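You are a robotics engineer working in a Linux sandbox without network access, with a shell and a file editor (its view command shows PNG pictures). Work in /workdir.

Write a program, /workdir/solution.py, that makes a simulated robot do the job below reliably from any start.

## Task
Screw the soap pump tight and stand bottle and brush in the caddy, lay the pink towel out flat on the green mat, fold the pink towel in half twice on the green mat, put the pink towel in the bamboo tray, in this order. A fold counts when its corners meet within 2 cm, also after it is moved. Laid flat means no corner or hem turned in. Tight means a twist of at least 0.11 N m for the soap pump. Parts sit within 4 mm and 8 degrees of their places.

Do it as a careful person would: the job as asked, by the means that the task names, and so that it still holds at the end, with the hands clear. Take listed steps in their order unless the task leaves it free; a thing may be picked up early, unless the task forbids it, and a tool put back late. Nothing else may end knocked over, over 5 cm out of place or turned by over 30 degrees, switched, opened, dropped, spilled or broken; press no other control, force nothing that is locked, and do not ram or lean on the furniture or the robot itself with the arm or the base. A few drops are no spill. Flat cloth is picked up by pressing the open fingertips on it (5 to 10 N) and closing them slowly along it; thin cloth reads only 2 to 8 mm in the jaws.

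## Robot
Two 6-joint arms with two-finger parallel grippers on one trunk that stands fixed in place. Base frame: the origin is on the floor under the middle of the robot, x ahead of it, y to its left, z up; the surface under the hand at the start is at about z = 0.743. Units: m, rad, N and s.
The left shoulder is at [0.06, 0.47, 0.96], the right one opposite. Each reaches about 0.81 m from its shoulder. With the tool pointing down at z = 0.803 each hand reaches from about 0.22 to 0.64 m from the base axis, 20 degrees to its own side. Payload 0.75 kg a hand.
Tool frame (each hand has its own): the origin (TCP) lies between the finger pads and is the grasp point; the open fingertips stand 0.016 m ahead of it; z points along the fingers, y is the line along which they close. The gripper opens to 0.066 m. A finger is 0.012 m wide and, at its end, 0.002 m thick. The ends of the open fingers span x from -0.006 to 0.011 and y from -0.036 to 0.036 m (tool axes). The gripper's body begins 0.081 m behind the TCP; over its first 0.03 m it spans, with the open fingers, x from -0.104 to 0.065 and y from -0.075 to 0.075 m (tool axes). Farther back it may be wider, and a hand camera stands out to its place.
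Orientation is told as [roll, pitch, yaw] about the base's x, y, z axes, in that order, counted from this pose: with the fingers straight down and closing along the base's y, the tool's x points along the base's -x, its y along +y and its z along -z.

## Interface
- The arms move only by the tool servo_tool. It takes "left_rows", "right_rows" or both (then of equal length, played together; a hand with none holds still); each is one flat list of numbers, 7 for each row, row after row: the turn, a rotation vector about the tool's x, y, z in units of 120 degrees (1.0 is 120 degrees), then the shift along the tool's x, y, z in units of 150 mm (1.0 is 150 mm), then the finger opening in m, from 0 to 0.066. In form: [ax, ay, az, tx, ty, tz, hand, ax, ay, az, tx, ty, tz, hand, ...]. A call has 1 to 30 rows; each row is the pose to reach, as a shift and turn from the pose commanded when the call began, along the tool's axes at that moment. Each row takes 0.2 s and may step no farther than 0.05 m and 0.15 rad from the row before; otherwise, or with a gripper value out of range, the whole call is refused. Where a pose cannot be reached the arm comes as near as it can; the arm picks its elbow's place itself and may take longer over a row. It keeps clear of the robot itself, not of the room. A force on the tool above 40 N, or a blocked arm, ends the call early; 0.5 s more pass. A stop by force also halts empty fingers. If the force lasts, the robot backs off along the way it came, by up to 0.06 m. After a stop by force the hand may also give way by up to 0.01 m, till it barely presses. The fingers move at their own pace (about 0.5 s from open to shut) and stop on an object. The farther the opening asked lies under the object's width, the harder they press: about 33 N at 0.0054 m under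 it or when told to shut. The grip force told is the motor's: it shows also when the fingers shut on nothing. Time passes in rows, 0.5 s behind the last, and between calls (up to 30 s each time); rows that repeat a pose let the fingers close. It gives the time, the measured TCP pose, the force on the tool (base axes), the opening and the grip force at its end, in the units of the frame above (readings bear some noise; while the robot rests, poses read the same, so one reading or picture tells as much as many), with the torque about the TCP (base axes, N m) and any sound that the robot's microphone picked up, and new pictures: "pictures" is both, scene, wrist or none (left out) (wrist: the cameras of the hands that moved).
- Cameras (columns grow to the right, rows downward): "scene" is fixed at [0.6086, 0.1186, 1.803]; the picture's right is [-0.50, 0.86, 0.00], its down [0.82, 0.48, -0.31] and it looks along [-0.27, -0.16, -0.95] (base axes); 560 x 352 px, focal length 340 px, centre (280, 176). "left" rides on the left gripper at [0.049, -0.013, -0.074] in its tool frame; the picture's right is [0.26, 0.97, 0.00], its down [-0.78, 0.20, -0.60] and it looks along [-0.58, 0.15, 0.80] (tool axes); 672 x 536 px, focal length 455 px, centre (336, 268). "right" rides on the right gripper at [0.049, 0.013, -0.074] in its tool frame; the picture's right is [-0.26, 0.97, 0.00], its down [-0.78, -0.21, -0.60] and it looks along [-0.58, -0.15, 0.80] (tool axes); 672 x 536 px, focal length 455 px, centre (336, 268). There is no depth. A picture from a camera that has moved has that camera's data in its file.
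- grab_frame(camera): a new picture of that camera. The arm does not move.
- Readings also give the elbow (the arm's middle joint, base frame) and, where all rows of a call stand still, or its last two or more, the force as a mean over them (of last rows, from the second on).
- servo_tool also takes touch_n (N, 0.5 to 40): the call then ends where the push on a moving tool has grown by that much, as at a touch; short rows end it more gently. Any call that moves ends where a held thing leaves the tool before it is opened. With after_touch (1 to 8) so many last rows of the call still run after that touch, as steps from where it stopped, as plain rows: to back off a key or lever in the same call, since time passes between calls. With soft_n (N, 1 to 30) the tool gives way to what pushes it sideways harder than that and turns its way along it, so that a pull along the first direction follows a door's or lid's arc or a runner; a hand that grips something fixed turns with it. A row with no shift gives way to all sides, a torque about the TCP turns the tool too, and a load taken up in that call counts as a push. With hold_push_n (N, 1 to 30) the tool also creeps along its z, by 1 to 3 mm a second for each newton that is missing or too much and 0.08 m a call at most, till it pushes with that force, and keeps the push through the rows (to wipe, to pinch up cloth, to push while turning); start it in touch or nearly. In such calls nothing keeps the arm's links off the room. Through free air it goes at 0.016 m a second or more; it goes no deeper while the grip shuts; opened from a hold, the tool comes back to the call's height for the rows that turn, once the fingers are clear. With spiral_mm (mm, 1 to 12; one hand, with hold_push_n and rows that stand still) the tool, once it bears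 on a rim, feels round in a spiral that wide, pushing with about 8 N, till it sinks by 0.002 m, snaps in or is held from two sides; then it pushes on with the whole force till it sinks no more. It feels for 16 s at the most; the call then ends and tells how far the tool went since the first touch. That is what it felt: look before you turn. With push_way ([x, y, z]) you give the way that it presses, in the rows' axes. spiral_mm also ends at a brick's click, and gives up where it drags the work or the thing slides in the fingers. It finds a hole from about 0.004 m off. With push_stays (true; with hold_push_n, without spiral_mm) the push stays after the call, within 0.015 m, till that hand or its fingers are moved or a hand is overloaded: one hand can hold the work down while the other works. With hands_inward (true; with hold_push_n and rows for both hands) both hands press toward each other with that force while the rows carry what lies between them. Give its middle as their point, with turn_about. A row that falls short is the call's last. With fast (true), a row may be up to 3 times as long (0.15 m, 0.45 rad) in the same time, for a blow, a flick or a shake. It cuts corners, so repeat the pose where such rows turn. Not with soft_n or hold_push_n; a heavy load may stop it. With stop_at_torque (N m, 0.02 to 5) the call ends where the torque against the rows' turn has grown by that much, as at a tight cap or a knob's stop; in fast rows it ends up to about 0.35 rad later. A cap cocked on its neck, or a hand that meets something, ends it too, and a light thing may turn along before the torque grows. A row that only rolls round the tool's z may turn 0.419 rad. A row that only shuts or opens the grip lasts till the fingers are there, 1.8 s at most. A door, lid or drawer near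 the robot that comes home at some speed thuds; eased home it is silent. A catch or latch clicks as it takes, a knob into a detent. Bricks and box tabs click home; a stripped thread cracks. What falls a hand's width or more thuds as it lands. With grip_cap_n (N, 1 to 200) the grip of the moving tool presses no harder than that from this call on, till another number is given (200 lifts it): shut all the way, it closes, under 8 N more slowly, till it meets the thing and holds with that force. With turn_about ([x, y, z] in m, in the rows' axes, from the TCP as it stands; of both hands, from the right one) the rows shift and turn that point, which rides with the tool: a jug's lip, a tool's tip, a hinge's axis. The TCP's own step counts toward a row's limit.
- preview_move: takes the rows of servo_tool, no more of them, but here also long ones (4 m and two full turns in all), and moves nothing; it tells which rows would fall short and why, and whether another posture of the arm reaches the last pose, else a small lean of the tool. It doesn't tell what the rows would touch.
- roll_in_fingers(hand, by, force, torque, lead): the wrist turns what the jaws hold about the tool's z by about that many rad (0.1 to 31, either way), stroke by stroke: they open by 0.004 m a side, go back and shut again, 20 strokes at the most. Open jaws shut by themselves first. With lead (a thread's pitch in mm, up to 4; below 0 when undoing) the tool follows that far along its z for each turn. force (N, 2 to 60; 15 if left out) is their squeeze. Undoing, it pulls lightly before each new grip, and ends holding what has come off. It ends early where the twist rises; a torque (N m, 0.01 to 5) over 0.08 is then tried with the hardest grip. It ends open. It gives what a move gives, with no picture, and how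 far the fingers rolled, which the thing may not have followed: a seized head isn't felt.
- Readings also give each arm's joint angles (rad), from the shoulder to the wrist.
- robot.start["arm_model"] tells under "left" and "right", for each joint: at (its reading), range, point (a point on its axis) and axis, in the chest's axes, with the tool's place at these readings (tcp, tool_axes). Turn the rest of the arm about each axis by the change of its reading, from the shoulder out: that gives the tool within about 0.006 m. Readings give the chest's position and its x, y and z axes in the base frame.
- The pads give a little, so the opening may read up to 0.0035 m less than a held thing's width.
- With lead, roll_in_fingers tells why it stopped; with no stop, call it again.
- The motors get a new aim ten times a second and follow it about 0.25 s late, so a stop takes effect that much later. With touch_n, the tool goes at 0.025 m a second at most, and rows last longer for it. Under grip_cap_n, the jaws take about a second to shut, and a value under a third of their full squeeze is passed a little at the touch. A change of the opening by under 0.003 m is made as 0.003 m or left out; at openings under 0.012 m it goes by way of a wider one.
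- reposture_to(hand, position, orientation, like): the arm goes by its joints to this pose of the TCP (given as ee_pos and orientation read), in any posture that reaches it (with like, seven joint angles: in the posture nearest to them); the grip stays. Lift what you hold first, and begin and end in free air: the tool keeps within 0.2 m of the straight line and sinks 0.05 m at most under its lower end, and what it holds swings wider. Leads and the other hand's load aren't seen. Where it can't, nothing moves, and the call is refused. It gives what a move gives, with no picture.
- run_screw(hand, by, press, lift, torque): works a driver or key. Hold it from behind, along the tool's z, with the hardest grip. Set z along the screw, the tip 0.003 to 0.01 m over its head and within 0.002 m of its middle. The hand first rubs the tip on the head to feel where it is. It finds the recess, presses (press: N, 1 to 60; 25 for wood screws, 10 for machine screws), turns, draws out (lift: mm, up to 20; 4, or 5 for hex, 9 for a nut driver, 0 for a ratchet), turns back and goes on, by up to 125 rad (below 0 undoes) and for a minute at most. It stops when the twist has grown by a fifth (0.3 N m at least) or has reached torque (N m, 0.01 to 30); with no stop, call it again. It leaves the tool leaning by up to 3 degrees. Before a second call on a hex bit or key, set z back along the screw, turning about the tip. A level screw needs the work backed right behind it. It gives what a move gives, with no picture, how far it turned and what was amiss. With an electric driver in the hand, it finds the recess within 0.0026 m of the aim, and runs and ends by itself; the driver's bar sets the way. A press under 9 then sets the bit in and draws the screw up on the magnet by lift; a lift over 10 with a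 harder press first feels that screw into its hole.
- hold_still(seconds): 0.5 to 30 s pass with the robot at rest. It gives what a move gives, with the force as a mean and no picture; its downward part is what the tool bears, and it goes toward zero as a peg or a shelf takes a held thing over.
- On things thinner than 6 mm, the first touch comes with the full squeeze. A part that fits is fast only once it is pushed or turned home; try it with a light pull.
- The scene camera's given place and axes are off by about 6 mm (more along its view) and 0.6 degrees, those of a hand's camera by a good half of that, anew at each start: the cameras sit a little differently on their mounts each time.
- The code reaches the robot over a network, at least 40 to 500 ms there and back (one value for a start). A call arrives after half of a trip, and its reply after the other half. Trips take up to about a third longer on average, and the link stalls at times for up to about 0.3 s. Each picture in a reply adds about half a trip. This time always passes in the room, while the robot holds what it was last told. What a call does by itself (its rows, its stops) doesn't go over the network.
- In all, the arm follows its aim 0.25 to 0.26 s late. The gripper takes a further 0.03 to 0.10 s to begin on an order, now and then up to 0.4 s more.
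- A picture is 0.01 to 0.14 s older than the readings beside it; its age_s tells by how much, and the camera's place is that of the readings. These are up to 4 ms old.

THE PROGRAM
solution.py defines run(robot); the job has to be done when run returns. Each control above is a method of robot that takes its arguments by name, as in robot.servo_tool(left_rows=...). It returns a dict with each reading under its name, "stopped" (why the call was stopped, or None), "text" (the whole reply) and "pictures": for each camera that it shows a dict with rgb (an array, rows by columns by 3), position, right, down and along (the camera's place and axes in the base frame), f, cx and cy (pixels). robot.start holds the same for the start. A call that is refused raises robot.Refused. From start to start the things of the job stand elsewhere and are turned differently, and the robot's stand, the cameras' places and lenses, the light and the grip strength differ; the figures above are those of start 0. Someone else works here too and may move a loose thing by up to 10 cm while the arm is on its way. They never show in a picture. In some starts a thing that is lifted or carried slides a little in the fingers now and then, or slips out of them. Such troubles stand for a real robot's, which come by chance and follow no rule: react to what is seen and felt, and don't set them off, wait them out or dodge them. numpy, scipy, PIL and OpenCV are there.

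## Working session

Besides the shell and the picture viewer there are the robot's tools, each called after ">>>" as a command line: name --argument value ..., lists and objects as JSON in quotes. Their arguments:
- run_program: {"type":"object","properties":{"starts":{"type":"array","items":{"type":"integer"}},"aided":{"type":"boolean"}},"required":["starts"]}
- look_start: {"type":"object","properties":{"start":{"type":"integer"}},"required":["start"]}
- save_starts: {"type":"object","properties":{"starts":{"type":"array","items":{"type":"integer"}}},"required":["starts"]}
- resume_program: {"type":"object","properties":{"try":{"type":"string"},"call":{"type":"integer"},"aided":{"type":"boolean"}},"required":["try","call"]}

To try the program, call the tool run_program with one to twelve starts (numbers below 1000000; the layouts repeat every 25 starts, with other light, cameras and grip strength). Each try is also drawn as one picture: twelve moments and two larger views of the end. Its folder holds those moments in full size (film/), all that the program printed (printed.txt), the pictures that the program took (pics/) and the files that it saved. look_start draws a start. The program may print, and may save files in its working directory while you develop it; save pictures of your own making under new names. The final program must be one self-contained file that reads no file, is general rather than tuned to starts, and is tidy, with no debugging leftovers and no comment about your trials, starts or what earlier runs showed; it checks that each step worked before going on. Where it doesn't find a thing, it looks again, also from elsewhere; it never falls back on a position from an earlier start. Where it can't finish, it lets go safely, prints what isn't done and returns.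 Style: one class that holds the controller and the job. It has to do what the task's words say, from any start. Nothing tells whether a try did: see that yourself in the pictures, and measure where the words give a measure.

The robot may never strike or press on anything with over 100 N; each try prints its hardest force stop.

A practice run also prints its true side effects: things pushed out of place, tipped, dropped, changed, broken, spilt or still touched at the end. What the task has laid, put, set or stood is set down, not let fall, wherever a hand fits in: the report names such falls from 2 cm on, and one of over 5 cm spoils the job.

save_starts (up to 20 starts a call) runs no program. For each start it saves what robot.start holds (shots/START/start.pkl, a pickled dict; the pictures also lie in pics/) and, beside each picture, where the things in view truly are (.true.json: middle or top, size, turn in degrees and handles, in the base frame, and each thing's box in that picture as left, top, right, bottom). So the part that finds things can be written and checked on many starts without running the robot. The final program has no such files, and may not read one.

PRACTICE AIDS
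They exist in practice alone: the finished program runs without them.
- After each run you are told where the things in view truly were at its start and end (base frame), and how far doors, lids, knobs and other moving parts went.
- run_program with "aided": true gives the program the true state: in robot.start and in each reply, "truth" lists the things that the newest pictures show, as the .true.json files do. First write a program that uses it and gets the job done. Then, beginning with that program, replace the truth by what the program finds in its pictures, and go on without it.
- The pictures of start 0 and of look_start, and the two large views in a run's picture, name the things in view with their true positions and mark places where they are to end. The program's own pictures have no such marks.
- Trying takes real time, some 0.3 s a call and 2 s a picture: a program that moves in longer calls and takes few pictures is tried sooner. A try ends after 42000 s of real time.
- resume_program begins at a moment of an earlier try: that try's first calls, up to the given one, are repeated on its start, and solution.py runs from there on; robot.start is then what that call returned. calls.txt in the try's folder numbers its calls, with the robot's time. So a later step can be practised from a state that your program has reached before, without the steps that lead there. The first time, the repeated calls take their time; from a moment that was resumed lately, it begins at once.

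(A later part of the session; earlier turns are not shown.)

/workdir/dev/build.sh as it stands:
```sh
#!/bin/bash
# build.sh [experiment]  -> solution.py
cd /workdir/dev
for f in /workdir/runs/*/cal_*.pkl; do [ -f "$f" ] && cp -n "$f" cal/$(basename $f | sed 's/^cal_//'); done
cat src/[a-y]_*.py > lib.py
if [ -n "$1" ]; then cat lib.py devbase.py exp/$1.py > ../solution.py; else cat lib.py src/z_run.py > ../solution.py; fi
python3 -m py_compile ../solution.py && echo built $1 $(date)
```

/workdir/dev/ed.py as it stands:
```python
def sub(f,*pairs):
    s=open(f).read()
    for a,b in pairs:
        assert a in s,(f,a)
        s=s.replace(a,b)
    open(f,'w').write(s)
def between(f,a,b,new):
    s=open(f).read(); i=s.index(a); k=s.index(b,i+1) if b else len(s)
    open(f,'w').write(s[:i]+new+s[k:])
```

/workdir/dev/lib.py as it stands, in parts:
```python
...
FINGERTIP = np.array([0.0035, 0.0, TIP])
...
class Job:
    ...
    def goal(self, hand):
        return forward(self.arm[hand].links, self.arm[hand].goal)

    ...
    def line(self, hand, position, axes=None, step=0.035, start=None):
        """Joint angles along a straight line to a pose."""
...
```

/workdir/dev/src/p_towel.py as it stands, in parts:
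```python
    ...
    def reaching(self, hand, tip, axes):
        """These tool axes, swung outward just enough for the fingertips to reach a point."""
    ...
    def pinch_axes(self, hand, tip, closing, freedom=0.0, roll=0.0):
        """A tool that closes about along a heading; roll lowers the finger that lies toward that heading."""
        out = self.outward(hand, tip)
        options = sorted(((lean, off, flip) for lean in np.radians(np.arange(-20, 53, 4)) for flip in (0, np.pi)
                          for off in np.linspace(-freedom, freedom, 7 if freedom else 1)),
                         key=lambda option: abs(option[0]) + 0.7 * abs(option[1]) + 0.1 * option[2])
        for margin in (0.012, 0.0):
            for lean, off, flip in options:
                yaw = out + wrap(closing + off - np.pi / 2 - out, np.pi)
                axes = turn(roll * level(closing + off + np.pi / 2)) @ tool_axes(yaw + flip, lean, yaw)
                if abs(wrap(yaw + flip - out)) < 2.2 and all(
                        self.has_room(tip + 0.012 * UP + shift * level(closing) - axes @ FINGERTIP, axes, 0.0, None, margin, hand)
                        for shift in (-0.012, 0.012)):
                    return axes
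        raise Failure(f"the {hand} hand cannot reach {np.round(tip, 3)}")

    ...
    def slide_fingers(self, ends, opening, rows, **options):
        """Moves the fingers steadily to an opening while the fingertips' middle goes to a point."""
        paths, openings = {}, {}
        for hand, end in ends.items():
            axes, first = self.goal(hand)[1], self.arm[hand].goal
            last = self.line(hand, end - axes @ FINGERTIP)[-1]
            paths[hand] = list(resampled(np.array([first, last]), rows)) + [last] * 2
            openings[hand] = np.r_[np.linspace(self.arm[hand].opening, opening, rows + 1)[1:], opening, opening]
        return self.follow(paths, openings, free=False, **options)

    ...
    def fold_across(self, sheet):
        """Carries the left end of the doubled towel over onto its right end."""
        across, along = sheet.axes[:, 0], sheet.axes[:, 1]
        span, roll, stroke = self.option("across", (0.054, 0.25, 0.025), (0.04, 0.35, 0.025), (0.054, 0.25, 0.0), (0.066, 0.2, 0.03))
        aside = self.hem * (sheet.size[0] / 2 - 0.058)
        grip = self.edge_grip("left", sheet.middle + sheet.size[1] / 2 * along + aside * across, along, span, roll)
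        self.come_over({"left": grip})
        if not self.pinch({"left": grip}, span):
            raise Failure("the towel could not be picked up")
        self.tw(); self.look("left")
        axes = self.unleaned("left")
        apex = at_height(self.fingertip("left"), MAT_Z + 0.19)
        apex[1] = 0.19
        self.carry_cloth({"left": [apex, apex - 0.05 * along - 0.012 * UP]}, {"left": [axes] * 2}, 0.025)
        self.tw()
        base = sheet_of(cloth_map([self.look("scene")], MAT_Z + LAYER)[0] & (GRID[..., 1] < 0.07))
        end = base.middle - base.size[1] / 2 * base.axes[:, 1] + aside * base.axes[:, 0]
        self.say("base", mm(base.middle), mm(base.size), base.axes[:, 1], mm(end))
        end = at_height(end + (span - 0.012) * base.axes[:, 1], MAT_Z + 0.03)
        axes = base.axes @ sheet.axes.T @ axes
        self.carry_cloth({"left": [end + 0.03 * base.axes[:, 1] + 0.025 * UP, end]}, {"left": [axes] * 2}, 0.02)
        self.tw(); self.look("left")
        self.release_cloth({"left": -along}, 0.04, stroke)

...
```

```bash
cd /workdir/dev; python3 - <<'EOF'
from ed import *
f='src/p_towel.py'
sub(f,("""            axes, first = self.goal(hand)[1], self.arm[hand].goal
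            last = self.line(hand, end - axes @ FINGERTIP)[-1]
""","""            axes, first = self.reaching(hand, end, self.goal(hand)[1]), self.arm[hand].goal
            last = self.line(hand, end - axes @ FINGERTIP, axes)[-1]
"""),
("for margin in (0.012, 0.0):\n            for lean, off, flip in options:","for margin, roll in ((0.012, roll), (0.003, roll), (0.003, roll / 2), (0.0, 0.0)):\n            for lean, off, flip in options:"),
("apex[1] = 0.19","apex[1] = 0.225"))
EOF
./build.sh tw5; python3 /tmp/t.py 99 2>/dev/null;  python3 /tmp/t.py 0 2>/dev/null | sed -n '/--- fold$/,/^0 /p' | cut -c1-140
```

```text
built tw5 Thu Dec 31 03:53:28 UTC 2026
0 279.69999999999993 maxstep [np.float64(0.23), np.float64(0.29)]
1 339.79999999999984 maxstep [np.float64(0.28), np.float64(0.27)]
2 275.3 maxstep [np.float64(0.22), np.float64(0.27)]
3 257.60000000000014 maxstep [np.float64(0.25), np.float64(0.25)]
4 280.29999999999995 maxstep [np.float64(0.23), np.float64(0.29)]
5 257.60000000000014 maxstep [np.float64(0.24), np.float64(0.25)]
6 276.3 maxstep [np.float64(0.22), np.float64(0.27)]
7 256.6000000000001 maxstep [np.float64(0.25), np.float64(0.28)]
8 275.29999999999995 maxstep [np.float64(0.23), np.float64(0.29)]
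9 339.19999999999993 maxstep [np.float64(0.28), np.float64(0.25)]
10 281.30000000000007 maxstep [np.float64(0.22), np.float64(0.27)]
11 255.60000000000008 maxstep [np.float64(0.25), np.float64(0.24)]
12 280.3 maxstep [np.float64(0.23), np.float64(0.29)]
13 339.59999999999985 maxstep [np.float64(0.28), np.float64(0.27)]
14 279.1 maxstep [np.float64(0.22), np.float64(0.27)]
15 252.8000000000001 maxstep [np.float64(0.25), np.float64(0.26)]
[156.4] --- fold
[160.5] left 17 tip [511.  180.1 940. ] lean 6 q [ 0.533  0.728  0.807  0.098  1.628 -0.218] maxstep 0.07
[160.5] right 16 tip [ 522.1 -223.   940. ] lean 6 q [ 0.455  0.678  0.897  0.094  1.602 -0.36 ] maxstep 0.07
[162.4] left 6 tip [511.  180.1 760.7] lean 6 q [ 0.533  0.895  1.107  0.106  1.164 -0.266] maxstep 0.10
[162.4] right 6 tip [ 522.1 -223.   760.7] lean 6 q [ 0.455  0.861  1.175  0.103  1.143 -0.406] maxstep 0.10
[163.7] left 3 tip [511.  180.1 740.4] lean 6 q [ 0.533  0.931  1.109  0.108  1.126 -0.27 ] maxstep 0.01
[163.7] right 3 tip [ 522.1 -223.   740.6] lean 6 q [ 0.455  0.897  1.177  0.105  1.105 -0.41 ] maxstep 0.01
[163.7] press [-0.3 -0.1] rise [-5.3 -5.1] [[0.0, 0.0, 5.0], [0.0, 0.0, 5.0]] F [0, 0]
[166.8] left 12 tip [492.6 160.6 741.4] lean 6 q [ 0.582  0.91   1.148  0.11   1.103 -0.224] maxstep 0.00
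[166.8] right 12 tip [ 502.6 -204.6  741.8] lean 6 q [ 0.503  0.865  1.237  0.108  1.072 -0.367] maxstep 0.01
[167.9] left 2 tip [492.6 160.6 771.4] lean 6 q [ 0.582  0.857  1.143  0.107  1.161 -0.217] maxstep 0.03
[167.9] right 2 tip [ 502.6 -204.6  771.8] lean 6 q [ 0.503  0.811  1.233  0.105  1.131 -0.36 ] maxstep 0.03
[167.9] width [3.0, 3.0]
[173.6] left 25 tip [261.8 159.9 761. ] lean 0 q [ 1.003  0.429  2.019  0.     0.693 -1.323] maxstep 0.06
[173.6] right 25 tip [ 272.1 -216.2  761. ] lean 0 q [ 0.885  0.345  2.18   0.     0.616 -1.501] maxstep 0.06
[176.5] left 7 tip [230.9 189.1 761. ] lean 0 q [ 1.035  0.343  2.185  0.     0.614 -1.292] maxstep 0.03
[176.5] right 7 tip [ 243.  -247.2  761. ] lean 0 q [ 0.896  0.259  2.343  0.     0.539 -1.491] maxstep 0.03
[178.0] left 4 tip [230.9 189.1 940. ] lean 0 q [ 1.035 -0.035  1.966  0.     1.211 -1.292] maxstep 0.15
[178.0] right 4 tip [ 243.  -247.2  940. ] lean 0 q [ 0.896 -0.166  2.11   0.     1.198 -1.491] maxstep 0.17
[183.1] left 21 tip [ 269.6  584.4 1061.5] lean 5 q [-0.5  -0.45  1.95  0.    1.55  0.  ] maxstep 0.07
[183.1] right 22 tip [ 269.5 -584.4 1061.5] lean 5 q [-0.5  -0.45  1.95  0.    1.55  0.  ] maxstep 0.07
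[183.1] --- fold2
[186.8] left 15 tip [254.4 142.6 935.2] lean 26 q [0.809 0.26  1.67  0.398 1.435 0.647] maxstep 0.09
[190.5] right 13 tip [ 254.4 -192.6  935.2] lean 26 q [0.719 0.155 1.82  0.378 1.425 0.552] maxstep 0.09
[192.4] left 4 tip [269.3 155.  940. ] lean 0 q [0.977 0.121 1.77  0.    1.251 0.977] maxstep 0.10
[192.4] right 4 tip [ 269.3 -205.   940. ] lean 0 q [ 0.895 -0.004  1.928  0.     1.217  0.895] maxstep 0.09
[194.3] left 6 tip [269.3 155.  773. ] lean 0 q [0.977 0.419 1.977 0.    0.745 0.977] maxstep 0.09
[194.3] right 6 tip [ 269.3 -205.   773. ] lean 0 q [ 0.895  0.33   2.142 -0.     0.67   0.895] maxstep 0.09
[195.4] left 2 tip [269.3 155.  755.4] lean 0 q [ 0.977  0.464  1.981 -0.     0.697  0.977] maxstep 0.02
[195.4] right 2 tip [ 269.3 -205.   755.5] lean 0 q [0.895 0.379 2.146 0.    0.616 0.895] maxstep 0.03
[195.4] press [2.4 2.5] rise [-2.6 -2.5] [[0.0, 0.0, 5.0], [0.0, 0.0, 5.0]] F [0, 0]
[196.7] left 3 tip [254.3 155.  755.4] lean 0 q [1.01  0.446 2.015 0.    0.68  1.01 ] maxstep 0.01
[196.7] right 3 tip [ 254.3 -205.   755.5] lean 0 q [0.93  0.361 2.182 0.    0.598 0.93 ] maxstep 0.01
[196.7] drag -0.015
[198.0] left 3 tip [269.3 155.  755.4] lean 0 q [0.977 0.464 1.981 0.    0.697 0.977] maxstep 0.01
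[198.0] right 3 tip [ 269.3 -205.   755.5] lean 0 q [0.895 0.379 2.146 0.    0.616 0.895] maxstep 0.01
[198.0] drag 0.015
[199.5] left 4 tip [269.3 155.  940. ] lean 0 q [0.977 0.121 1.77  0.    1.251 0.977] maxstep 0.15
[199.5] right 4 tip [ 269.3 -205.   940. ] lean 0 q [ 0.895 -0.004  1.928  0.     1.217  0.895] maxstep 0.15
[203.2] left 15 tip [ 269.6  584.4 1061.5] lean 5 q [-0.5  -0.45  1.95  0.    1.55  0.  ] maxstep 0.10
[203.2] right 13 tip [ 269.5 -584.4 1061.5] lean 5 q [-0.5  -0.45  1.95  0.    1.55  0.  ] maxstep 0.11
[206.7] left 14 tip [292.3 173.  940. ] lean 14 q [0.802 0.001 1.946 0.203 1.022 0.711] maxstep 0.09
[208.6] left 6 tip [292.3 173.  764.7] lean 14 q [0.802 0.37  2.149 0.389 0.471 0.467] maxstep 0.10
[209.7] left 2 tip [292.3 173.  747.1] lean 14 q [0.802 0.422 2.151 0.433 0.423 0.419] maxstep 0.03
[209.7] press [2.4] rise [-2.6] [[0.0, 0.0, 5.0]] F [0]
[212.8] left 12 tip [292.3 146.9 746.7] lean 14 q [0.853 0.46  2.073 0.385 0.448 0.518] maxstep 0.01
[213.9] left 2 tip [292.3 146.9 776.7] lean 14 q [0.853 0.378 2.069 0.329 0.528 0.582] maxstep 0.04
[213.9] width [3.0]
[216.8] left 9 tip [292.3 175.  921. ] lean 0 q [0.897 0.135 1.819 0.    1.188 0.897] maxstep 0.10
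[217.2] base [310.  -6. 743.] [151.5 151.5] [-0.  1.  0.] [292.3 -81.7 743. ]
[220.5] left 13 tip [292.3 -39.7 773. ] lean 0 q [1.138 0.945 0.959 0.    1.237 1.138] maxstep 0.11
[223.0] left 7 tip [292.3 -84.7 773. ] lean 6 q [1.169 1.04  0.774 0.001 1.223 1.169] maxstep 0.04
[224.5] left 4 tip [292.3 -84.7 940. ] lean 12 q [1.169 0.815 0.658 0.001 1.459 1.169] maxstep 0.09
[230.6] left 27 tip [ 269.6  584.4 1061.5] lean 5 q [-0.5  -0.45  1.95  0.    1.55  0.  ] maxstep 0.06
[230.6] right 1 tip [ 269.5 -584.4 1061.5] lean 5 q [-0.5  -0.45  1.95  0.    1.55  0.  ] maxstep 0.00
[230.6] --- stow
[235.5] right 21 tip [254.4 -18.6 935.2] lean 26 q [0.977 0.59  1.139 0.424 1.555 0.877] maxstep 0.07
[240.8] right 21 tip [ 269.5 -584.4 1061.5] lean 5 q [-0.5  -0.45  1.95  0.    1.55  0.  ] maxstep 0.07
[245.3] right 17 tip [296.3 -66.8 940. ] lean 32 q [0.881 0.148 1.848 0.499 0.769 0.584] maxstep 0.08
[247.2] right 6 tip [296.3 -66.8 771.1] lean 32 q [ 0.881  0.499  1.997  1.049  0.394 -0.056] maxstep 0.14
[248.5] right 3 tip [296.3 -66.8 752. ] lean 32 q [ 0.881  0.551  1.994  1.157  0.372 -0.173] maxstep 0.04
[248.5] press [1.] rise [-4.] [[0.0, 0.0, 5.0]] F [0]
[251.6] right 12 tip [296.3 -45.5 743.9] lean 32 q [ 0.915  0.604  1.92   1.117  0.362 -0.1  ] maxstep 0.01
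[252.7] right 2 tip [296.3 -45.5 773.9] lean 32 q [0.915 0.525 1.926 0.959 0.4   0.07 ] maxstep 0.09
[252.7] width [3.0]
[258.6] right 24 tip [ 221.3 -407.   970.5] lean 0 q [ 0.391 -0.602  2.354  0.     1.389 -1.179] maxstep 0.26
[261.9] right 13 tip [ 448.7 -407.   778. ] lean 17 q [ 0.146  0.616  1.623  0.046  1.2   -1.448] maxstep 0.11
[264.0] right 7 tip [ 470.2 -407.   778. ] lean 17 q [ 0.139  0.673  1.512  0.043  1.254 -1.451] maxstep 0.02
[265.5] right 4 tip [ 470.2 -407.   940. ] lean 0 q [ 0.161  0.232  1.616  0.     1.294 -1.41 ] maxstep 0.13
[269.4] left 1 tip [ 269.6  584.4 1061.5] lean 5 q [-0.5  -0.45  1.95  0.    1.55  0.  ] maxstep 0.00
[269.4] right 16 tip [ 269.5 -584.4 1061.5] lean 5 q [-0.5  -0.45  1.95  0.    1.55  0.  ] maxstep 0.09
[271.3] right 6 tip [ 304.5 -392.6  984.2] lean 26 q [ 0.15  -0.024  1.876  0.187  1.695  0.072] maxstep 0.11
[274.1] left 1 tip [ 269.6  584.4 1061.5] lean 0 q [-0.5   -0.384  1.897 -0.     1.629  0.   ] maxstep 0.08
[275.0] left 1 tip [ 269.6  584.4 1061.5] lean 5 q [-0.5  -0.45  1.95  0.    1.55  0.  ] maxstep 0.08
[277.8] right 3 tip [ 304.5 -392.6  984.2] lean 0 q [ 0.303 -0.306  2.09   0.     1.358  0.241] maxstep 0.11
[279.7] right 6 tip [ 269.5 -584.4 1061.5] lean 5 q [-0.5  -0.45  1.95  0.    1.55  0.  ] maxstep 0.13
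0 279.69999999999993 maxstep [np.float64(0.23), np.float64(0.29)]
```

>>> run_program --starts '[0,1,9,100,101,102,103,104,105,106,107,108]' --aided true

```text
start 0: the program ran to its end; ended at 453 s after 290 calls; force stops 0; side effects: none; picture: runs/020_start0/film.png
truly, at the start (base frame, m): stone caddy middle [0.323, 0.336, 0.757], turned -95.0 degrees; soap bottle middle [0.481, 0.389, 0.794], turned 145.0 degrees; nail brush middle [0.439, 0.316, 0.773], turned -94.0 degrees; soap pump middle [0.336, 0.429, 0.753], turned 58.0 degrees; pink towel middle [0.608, -0.288, 0.766], its own corners [[0.627, -0.371, 0.743], [0.671, -0.278, 0.743], [0.59, -0.146, 0.743], [0.65, -0.344, 0.805]], 20% lying open; green mat top [0.38, -0.005, 0.743], turned -90.0 degrees; towel tray top [0.37, -0.395, 0.746], turned -90.0 degrees; bamboo tray middle [0.37, -0.395, 0.751], turned -90.0 degrees
truly, at the end (base frame, m): stone caddy middle [0.323, 0.336, 0.757], turned -95.0 degrees; soap bottle middle [0.352, 0.334, 0.804], turned 21.0 degrees; nail brush middle [0.288, 0.339, 0.783], turned -63.0 degrees; soap pump middle [0.352, 0.328, 0.867], turned -9.0 degrees; pink towel middle [0.608, -0.288, 0.766], its own corners [[0.627, -0.371, 0.743], [0.671, -0.278, 0.743], [0.59, -0.146, 0.743], [0.65, -0.344, 0.805]], 20% lying open; green mat top [0.38, -0.005, 0.743], turned -90.0 degrees; towel tray top [0.37, -0.395, 0.746], turned -90.0 degrees; teal t-shirt middle [0.437, 0.72, 0.742], its own corners (two of the hem, then the upper outer ends) [[0.205, 0.553, 0.742], [0.205, 0.886, 0.742], [0.551, 0.972, 0.743], [0.551, 0.467, 0.743]], the middle of its top edge [0.639, 0.72, 0.742], 100% lying open; bamboo tray middle [0.37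, -0.395, 0.751], turned -90.0 degrees

start 1: the program ran to its end; ended at 391 s after 313 calls; force stops 0; side effects: none; picture: runs/020_start1/film.png
truly, at the start (base frame, m): stone caddy middle [0.296, 0.326, 0.757], turned -91.0 degrees; soap bottle middle [0.643, 0.304, 0.794], turned 84.0 degrees; nail brush middle [0.384, 0.435, 0.773], turned -124.0 degrees; soap pump middle [0.527, 0.312, 0.753], turned -164.0 degrees; pink towel middle [0.669, -0.269, 0.766], its own corners [[0.662, -0.347, 0.743], [0.741, -0.283, 0.743], [0.706, -0.124, 0.743], [0.702, -0.325, 0.813]], 20% lying open; green mat top [0.38, -0.005, 0.743], turned -90.0 degrees; towel tray top [0.37, -0.395, 0.746], turned -90.0 degrees; bamboo tray middle [0.37, -0.395, 0.751], turned -90.0 degrees
truly, at the end (base frame, m): stone caddy middle [0.296, 0.326, 0.757], turned -91.0 degrees; soap bottle middle [0.325, 0.326, 0.804], turned -23.0 degrees; nail brush middle [0.453, 0.11, 0.776], turned -164.0 degrees; soap pump middle [0.325, 0.32, 0.867], turned -2.0 degrees; pink towel middle [0.669, -0.269, 0.766], its own corners [[0.662, -0.347, 0.743], [0.741, -0.283, 0.743], [0.706, -0.124, 0.743], [0.702, -0.325, 0.813]], 20% lying open; green mat top [0.38, -0.005, 0.743], turned -90.0 degrees; towel tray top [0.37, -0.395, 0.746], turned -90.0 degrees; bamboo tray middle [0.37, -0.395, 0.751], turned -90.0 degrees
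[283.1 r1352] RETRY the way of the brush was blocked
[308.9 r1447] RETRY the caddy is not where it was
[359.6 r1624] RETRY the brush could not be approached
[389.4 r1727] RETRY the brush could not be approached
[391.0 r1732] FAIL the brush could not be approached

start 9: the program ran to its end; ended at 475 s after 318 calls; force stops 0; side effects: none; picture: runs/020_start9/film.png
truly, at the start (base frame, m): stone caddy middle [0.294, 0.362, 0.757], turned -110.0 degrees; soap bottle middle [0.428, 0.371, 0.794], turned -100.0 degrees; nail brush middle [0.642, 0.382, 0.773], turned -155.0 degrees; soap pump middle [0.524, 0.304, 0.753], turned 122.0 degrees; pink towel middle [0.593, -0.274, 0.765], its own corners [[0.622, -0.346, 0.743], [0.662, -0.252, 0.743], [0.585, -0.125, 0.743], [0.643, -0.32, 0.799]], 21% lying open; green mat top [0.38, -0.005, 0.743], turned -90.0 degrees; towel tray top [0.37, -0.395, 0.746], turned -90.0 degrees; bamboo tray middle [0.37, -0.395, 0.751], turned -90.0 degrees
truly, at the end (base frame, m): stone caddy middle [0.294, 0.362, 0.757], turned -110.0 degrees; soap bottle middle [0.323, 0.351, 0.804], turned 133.0 degrees; nail brush middle [0.642, 0.382, 0.773], turned -155.0 degrees; soap pump middle [0.321, 0.346, 0.867], turned -24.0 degrees; pink towel middle [0.593, -0.274, 0.765], its own corners [[0.622, -0.346, 0.743], [0.662, -0.252, 0.743], [0.585, -0.125, 0.743], [0.643, -0.32, 0.799]], 21% lying open; green mat top [0.38, -0.005, 0.743], turned -90.0 degrees; towel tray top [0.37, -0.395, 0.746], turned -90.0 degrees; bamboo tray middle [0.37, -0.395, 0.751], turned -90.0 degrees
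[374.1 r1731] RETRY the caddy was not found
[407.5 r1837] RETRY the caddy was not found
[440.1 r1945] RETRY the caddy was not found
[472.9 r2056] RETRY the caddy was not found
[475.2 r2062] FAIL the caddy was not found

start 100: the program ran to its end; ended at 451 s after 211 calls; force stops 1, the hardest at 46 N; side effects: guest towel is still touched; picture: runs/020_start100/film.png
truly, at the start (base frame, m): stone caddy middle [0.323, 0.336, 0.757], turned -95.0 degrees; soap bottle middle [0.481, 0.389, 0.794], turned 145.0 degrees; nail brush middle [0.439, 0.316, 0.773], turned -94.0 degrees; soap pump middle [0.336, 0.429, 0.753], turned 58.0 degrees; pink towel middle [0.608, -0.288, 0.766], its own corners [[0.627, -0.371, 0.743], [0.671, -0.278, 0.743], [0.59, -0.146, 0.743], [0.65, -0.344, 0.805]], 20% lying open; green mat top [0.38, -0.005, 0.743], turned -90.0 degrees; towel tray top [0.37, -0.395, 0.746], turned -90.0 degrees; bamboo tray middle [0.37, -0.395, 0.751], turned -90.0 degrees
truly, at the end (base frame, m): stone caddy middle [0.323, 0.336, 0.757], turned -95.0 degrees; soap bottle middle [0.481, 0.389, 0.794], turned 145.0 degrees; nail brush middle [0.439, 0.316, 0.773], turned -94.0 degrees; soap pump middle [0.336, 0.429, 0.753], turned 58.0 degrees; pink towel middle [0.346, -0.036, 1.156], its own corners [[0.335, -0.081, 1.343], [0.335, -0.061, 1.143], [0.328, 0.006, 0.913], [0.406, -0.076, 1.015]], 9% lying open; green mat top [0.38, -0.005, 0.743], turned -90.0 degrees; towel tray top [0.369, -0.396, 0.746], turned -90.0 degrees
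[201.6 r2461] FLAT 0.93
[234.2 r2705] FOLD1 [[-8, 5, 13], [-43, -1, 6]]
[263.3 r2862] FOLD1 [[-8, 5, 14], [-44, 0, 3]]
[299.4 r3110] FOLD2 49.7 [[0, 0, 0], [-11, 7, 2], [-19, 1, 6], [24, 26, 11]]
[350.3 r3403] TRAY 179.0 [[0, 0, 0], [0, -7, 5], [0, -10, 11], [-178, 9, 48]]
[449.7 r4547] TIMEUP

start 101: the program ran to its end; ended at 443 s after 247 calls; force stops 2, the hardest at 56 N; side effects: none; picture: runs/020_start101/film.png
truly, at the start (base frame, m): stone caddy middle [0.296, 0.326, 0.757], turned -91.0 degrees; soap bottle middle [0.643, 0.304, 0.794], turned 84.0 degrees; nail brush middle [0.384, 0.435, 0.773], turned -124.0 degrees; soap pump middle [0.527, 0.312, 0.753], turned -164.0 degrees; pink towel middle [0.669, -0.269, 0.766], its own corners [[0.662, -0.347, 0.743], [0.741, -0.283, 0.743], [0.706, -0.124, 0.743], [0.702, -0.325, 0.813]], 20% lying open; green mat top [0.38, -0.005, 0.743], turned -90.0 degrees; towel tray top [0.37, -0.395, 0.746], turned -90.0 degrees; bamboo tray middle [0.37, -0.395, 0.751], turned -90.0 degrees
truly, at the end (base frame, m): stone caddy middle [0.296, 0.326, 0.757], turned -91.0 degrees; soap bottle middle [0.643, 0.304, 0.794], turned 84.0 degrees; nail brush middle [0.384, 0.435, 0.773], turned -124.0 degrees; soap pump middle [0.527, 0.312, 0.753], turned -164.0 degrees; pink towel middle [0.288, -0.102, 0.754], its own corners [[0.159, -0.171, 0.729], [0.259, -0.273, 0.746], [0.222, -0.145, 0.749], [0.25, -0.196, 0.746]], 35% lying open; green mat top [0.38, -0.005, 0.743], turned -90.0 degrees; towel tray top [0.359, -0.409, 0.746], turned -92.0 degrees; bamboo tray middle [0.359, -0.409, 0.751], turned -92.0 degrees
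[389.8 r4054] FLAT 0.97
[411.8 r4270] FOLD1 [[-3, 14, 10], [-24, -2, 13]]
[443.0 r4500] TIMEUP

start 102: the program ran to its end; ended at 435 s after 229 calls; force stops 2, the hardest at 52 N; side effects: guest towel is still touched; picture: runs/020_start102/film.png
truly, at the start (base frame, m): stone caddy middle [0.318, 0.327, 0.757], turned -92.0 degrees; soap bottle middle [0.471, 0.311, 0.794], turned -99.0 degrees; nail brush middle [0.373, 0.415, 0.773], turned 129.0 degrees; soap pump middle [0.564, 0.314, 0.753], turned -39.0 degrees; pink towel middle [0.623, -0.269, 0.765], its own corners [[0.632, -0.345, 0.743], [0.689, -0.262, 0.743], [0.626, -0.123, 0.743], [0.663, -0.326, 0.806]], 21% lying open; green mat top [0.38, -0.005, 0.743], turned -90.0 degrees; towel tray top [0.37, -0.395, 0.746], turned -90.0 degrees; bamboo tray middle [0.37, -0.395, 0.751], turned -90.0 degrees
truly, at the end (base frame, m): stone caddy middle [0.318, 0.327, 0.757], turned -92.0 degrees; soap bottle middle [0.471, 0.311, 0.794], turned -99.0 degrees; nail brush middle [0.373, 0.415, 0.773], turned 129.0 degrees; soap pump middle [0.564, 0.314, 0.753], turned -39.0 degrees; pink towel middle [0.314, -0.133, 0.84], its own corners [[0.346, 0.066, 0.766], [0.276, -0.136, 0.749], [0.359, -0.258, 0.973], [0.302, -0.269, 0.856]], 28% lying open; green mat top [0.38, -0.005, 0.743], turned -90.0 degrees; bamboo tray middle [0.37, -0.395, 0.751], turned -90.0 degrees
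[278.8 r3351] FLAT 0.91
[302.7 r3498] FOLD1 [[-41, 17, 1], [-2, -5, 18]]
[342.0 r3724] FOLD2 61.6 [[40, -17, 0], [0, 0, 0], [0, 17, 3], [7, 35, 21]]
[383.3 r4003] TRAY 398.9 [[0, 0, 0], [18, -40, 10], [287, -277, 18], [297, -262, 40]]
[434.5 r4557] TIMEUP

start 103: the program ran to its end; ended at 454 s after 225 calls; force stops 1, the hardest at 58 N; side effects: towel tray was pushed out of place; guest towel is still touched; picture: runs/020_start103/film.png
truly, at the start (base frame, m): stone caddy middle [0.351, 0.332, 0.757], turned -110.0 degrees; soap bottle middle [0.636, 0.335, 0.794], turned -66.0 degrees; nail brush middle [0.465, 0.317, 0.773], turned 95.0 degrees; soap pump middle [0.538, 0.422, 0.753], turned -82.0 degrees; pink towel middle [0.644, -0.282, 0.765], its own corners [[0.685, -0.366, 0.743], [0.707, -0.257, 0.743], [0.628, -0.142, 0.743], [0.687, -0.354, 0.796]], 21% lying open; green mat top [0.43, -0.005, 0.743], turned -90.0 degrees; towel tray top [0.42, -0.395, 0.746], turned -90.0 degrees; bamboo tray middle [0.42, -0.395, 0.751], turned -90.0 degrees
truly, at the end (base frame, m): stone caddy middle [0.351, 0.332, 0.757], turned -110.0 degrees; soap bottle middle [0.636, 0.335, 0.794], turned -66.0 degrees; nail brush middle [0.465, 0.317, 0.773], turned 95.0 degrees; soap pump middle [0.538, 0.422, 0.753], turned -82.0 degrees; pink towel middle [0.362, -0.156, 0.83], its own corners [[0.357, -0.165, 0.981], [0.354, -0.153, 0.803], [0.388, -0.046, 0.746], [0.334, -0.119, 0.746]], 25% lying open; green mat top [0.43, -0.005, 0.743], turned -90.0 degrees; towel tray top [0.352, -0.392, 0.748], turned -134.0 degrees; bamboo tray middle [0.352, -0.392, 0.753], turned -134.0 degrees
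[162.5 r1779] FLAT 0.97
[195.8 r2081] FOLD1 [[-8, 2, 5], [-17, -7, 7]]
[222.4 r2262] FOLD1 [[-10, 1, 5], [-26, -7, 6]]
[255.3 r2589] FOLD2 30.4 [[0, 0, 0], [-11, -6, 4], [4, -6, 13], [-25, -15, 14]]
[297.5 r2857] TRAY 225.3 [[0, 0, 0], [-10, 20, 4], [1, -12, 17], [-210, 67, 35]]
[453.8 r4501] TIMEUP

start 104: the program ran to its end; ended at 377 s after 173 calls; force stops 0; side effects: guest towel is still touched; picture: runs/020_start104/film.png
truly, at the start (base frame, m): stone caddy middle [0.452, 0.424, 0.757], turned -177.0 degrees; soap bottle middle [0.387, 0.31, 0.794], turned -93.0 degrees; nail brush middle [0.651, 0.266, 0.773], turned -64.0 degrees; soap pump middle [0.63, 0.415, 0.753], turned -33.0 degrees; pink towel middle [0.634, -0.274, 0.769], its own corners [[0.618, -0.348, 0.742], [0.701, -0.291, 0.743], [0.667, -0.14, 0.743], [0.673, -0.276, 0.807]], 18% lying open; green mat top [0.43, -0.005, 0.743], turned -90.0 degrees; towel tray top [0.42, -0.395, 0.746], turned -90.0 degrees; teal t-shirt middle [0.487, 0.72, 0.742], its own corners (two of the hem, then the upper outer ends) [[0.255, 0.553, 0.742], [0.255, 0.886, 0.742], [0.601, 0.972, 0.743], [0.601, 0.467, 0.743]], the middle of its top edge [0.689, 0.72, 0.742], 100% lying open
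truly, at the end (base frame, m): stone caddy middle [0.452, 0.424, 0.757], turned -177.0 degrees; soap bottle middle [0.387, 0.31, 0.794], turned -93.0 degrees; nail brush middle [0.651, 0.266, 0.773], turned -64.0 degrees; soap pump middle [0.63, 0.415, 0.753], turned -33.0 degrees; pink towel middle [0.331, -0.083, 0.809], its own corners [[0.309, 0.15, 0.76], [0.423, -0.099, 0.754], [0.383, -0.267, 0.901], [0.28, -0.106, 0.772]], 29% lying open; green mat top [0.43, -0.005, 0.743], turned -90.0 degrees; towel tray top [0.42, -0.395, 0.746], turned -90.0 degrees; bamboo tray middle [0.42, -0.395, 0.751], turned -90.0 degrees
[377.0 r4612] TIMEUP

start 105: the program ran to its end; ended at 379 s after 178 calls; force stops 0; side effects: guest towel is still touched; picture: runs/020_start105/film.png
truly, at the start (base frame, m): stone caddy middle [0.284, 0.33, 0.757], turned -97.0 degrees; soap bottle middle [0.413, 0.376, 0.794], turned -164.0 degrees; nail brush middle [0.353, 0.48, 0.773], turned -92.0 degrees; soap pump middle [0.51, 0.29, 0.753], turned 64.0 degrees; pink towel middle [0.632, -0.25, 0.767], its own corners [[0.628, -0.329, 0.743], [0.698, -0.251, 0.743], [0.63, -0.104, 0.744], [0.694, -0.275, 0.799]], 20% lying open; green mat top [0.38, -0.005, 0.743], turned -90.0 degrees; towel tray top [0.37, -0.395, 0.746], turned -90.0 degrees; bamboo tray middle [0.37, -0.395, 0.751], turned -90.0 degrees
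truly, at the end (base frame, m): stone caddy middle [0.284, 0.33, 0.757], turned -97.0 degrees; soap bottle middle [0.413, 0.376, 0.794], turned -164.0 degrees; nail brush middle [0.353, 0.48, 0.773], turned -92.0 degrees; soap pump middle [0.51, 0.29, 0.753], turned 64.0 degrees; pink towel middle [0.478, -0.061, 0.751], its own corners [[0.302, 0.063, 0.747], [0.563, 0.192, 0.746], [0.373, -0.164, 0.749], [0.489, -0.288, 0.764]], 59% lying open; green mat top [0.38, -0.005, 0.743], turned -90.0 degrees; towel tray top [0.37, -0.395, 0.746], turned -90.0 degrees; bamboo tray middle [0.37, -0.395, 0.751], turned -90.0 degrees
[223.2 r2915] RETRY the towel's corners were not found
[267.6 r3274] RETRY the towel slipped from the fingers
[379.2 r4501] TIMEUP

start 106: the program ran to its end; ended at 471 s after 264 calls; force stops 2, the hardest at 50 N; side effects: guest towel is still touched; picture: runs/020_start106/film.png
truly, at the start (base frame, m): stone caddy middle [0.283, 0.34, 0.757], turned -65.0 degrees; soap bottle middle [0.561, 0.325, 0.794], turned -143.0 degrees; nail brush middle [0.466, 0.305, 0.773], turned 9.0 degrees; soap pump middle [0.465, 0.382, 0.753], turned -140.0 degrees; pink towel middle [0.605, -0.322, 0.765], its own corners [[0.577, -0.397, 0.743], [0.674, -0.341, 0.743], [0.676, -0.194, 0.743], [0.582, -0.399, 0.8]], 20% lying open; green mat top [0.38, -0.005, 0.743], turned -90.0 degrees; towel tray top [0.37, -0.395, 0.746], turned -90.0 degrees; bamboo tray middle [0.37, -0.395, 0.751], turned -90.0 degrees
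truly, at the end (base frame, m): stone caddy middle [0.283, 0.34, 0.757], turned -65.0 degrees; soap bottle middle [0.561, 0.325, 0.794], turned -143.0 degrees; nail brush middle [0.466, 0.305, 0.773], turned 9.0 degrees; soap pump middle [0.465, 0.382, 0.753], turned -140.0 degrees; pink towel middle [0.306, -0.105, 0.776], its own corners [[0.354, -0.205, 0.829], [0.246, -0.162, 0.746], [0.368, -0.058, 0.746], [0.35, -0.204, 0.82]], 21% lying open; green mat top [0.38, -0.005, 0.743], turned -90.0 degrees; towel tray top [0.37, -0.395, 0.746], turned -90.0 degrees; bamboo tray middle [0.37, -0.395, 0.751], turned -90.0 degrees
[311.4 r3276] FLAT 0.97
[335.4 r3414] FOLD1 [[-9, -3, 18], [-10, -4, 17]]
[358.7 r3543] FOLD1 [[-8, -3, 20], [-7, -5, 17]]
[387.6 r3724] FOLD2 29.1 [[0, 0, 0], [-9, 7, 15], [-14, 12, 17], [-8, 28, 23]]
[426.1 r3979] TRAY 201.3 [[0, 0, 0], [-4, -5, 3], [-195, -50, 14], [-156, -37, 48]]
[470.9 r4561] TIMEUP

start 107: the program ran to its end; ended at 459 s after 250 calls; force stops 5, the hardest at 62 N; side effects: guest towel is still touched; picture: runs/020_start107/film.png
truly, at the start (base frame, m): stone caddy middle [0.318, 0.373, 0.757], turned -94.0 degrees; soap bottle middle [0.557, 0.359, 0.794], turned -137.0 degrees; nail brush middle [0.5, 0.467, 0.773], turned -123.0 degrees; soap pump middle [0.278, 0.465, 0.753], turned -59.0 degrees; pink towel middle [0.621, -0.244, 0.769], its own corners [[0.607, -0.316, 0.743], [0.688, -0.258, 0.743], [0.65, -0.104, 0.743], [0.645, -0.299, 0.805]], 19% lying open; green mat top [0.38, 0.045, 0.743], turned -90.0 degrees; towel tray top [0.37, -0.345, 0.746], turned -90.0 degrees; bamboo tray middle [0.37, -0.345, 0.751], turned -90.0 degrees
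truly, at the end (base frame, m): stone caddy middle [0.318, 0.373, 0.757], turned -94.0 degrees; soap bottle middle [0.557, 0.359, 0.794], turned -137.0 degrees; nail brush middle [0.5, 0.467, 0.773], turned -123.0 degrees; soap pump middle [0.278, 0.465, 0.753], turned -59.0 degrees; pink towel middle [0.241, 0.005, 0.928], its own corners [[0.225, -0.093, 0.781], [0.226, -0.247, 1.028], [0.269, 0.102, 0.788], [0.243, 0.259, 1.029]], 24% lying open; green mat top [0.38, 0.045, 0.743], turned -90.0 degrees; towel tray top [0.362, -0.346, 0.746], turned -90.0 degrees; bamboo tray middle [0.362, -0.346, 0.751], turned -90.0 degrees
[181.5 r2110] FLAT 1.0
[208.4 r2366] FOLD1 [[5, 9, 23], [4, -10, 20]]
[251.4 r2654] FOLD2 13.6 [[0, 0, 0], [0, 4, 13], [5, 1, 17], [8, 11, 26]]
[290.3 r2885] TRAY 149.5 [[0, 0, 0], [144, -25, 1], [148, -21, 5], [132, -27, 14]]
[343.5 r3360] RETRY the towel could not be moved
[459.1 r4541] TIMEUP

start 108: the program ran to its end; ended at 463 s after 245 calls; force stops 1, the hardest at 40 N; side effects: none; picture: runs/020_start108/film.png
truly, at the start (base frame, m): stone caddy middle [0.291, 0.32, 0.757], turned -91.0 degrees; soap bottle middle [0.432, 0.364, 0.794], turned 60.0 degrees; nail brush middle [0.235, 0.408, 0.773], turned -165.0 degrees; soap pump middle [0.649, 0.261, 0.753], turned 78.0 degrees; pink towel middle [0.618, -0.275, 0.768], its own corners [[0.625, -0.35, 0.743], [0.683, -0.265, 0.743], [0.605, -0.134, 0.743], [0.667, -0.306, 0.811]], 18% lying open; green mat top [0.38, -0.005, 0.743], turned -90.0 degrees; towel tray top [0.37, -0.395, 0.746], turned -90.0 degrees; bamboo tray middle [0.37, -0.395, 0.751], turned -90.0 degrees
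truly, at the end (base frame, m): stone caddy middle [0.291, 0.32, 0.757], turned -91.0 degrees; soap bottle middle [0.432, 0.364, 0.794], turned 60.0 degrees; nail brush middle [0.235, 0.408, 0.773], turned -165.0 degrees; soap pump middle [0.649, 0.261, 0.753], turned 78.0 degrees; pink towel middle [0.28, -0.005, 0.756], its own corners [[0.212, -0.113, 0.76], [0.209, -0.094, 0.771], [0.222, -0.118, 0.746], [0.207, -0.106, 0.757]], 27% lying open; green mat top [0.38, -0.005, 0.743], turned -90.0 degrees; towel tray top [0.37, -0.395, 0.746], turned -90.0 degrees; bamboo tray middle [0.37, -0.395, 0.751], turned -90.0 degrees
[261.9 r3112] RETRY the towel's corners were not found
[406.1 r4069] FLAT 0.99
[430.2 r4296] FOLD1 [[-13, 17, 18], [-3, -7, 14]]
[462.6 r4519] TIMEUP
```

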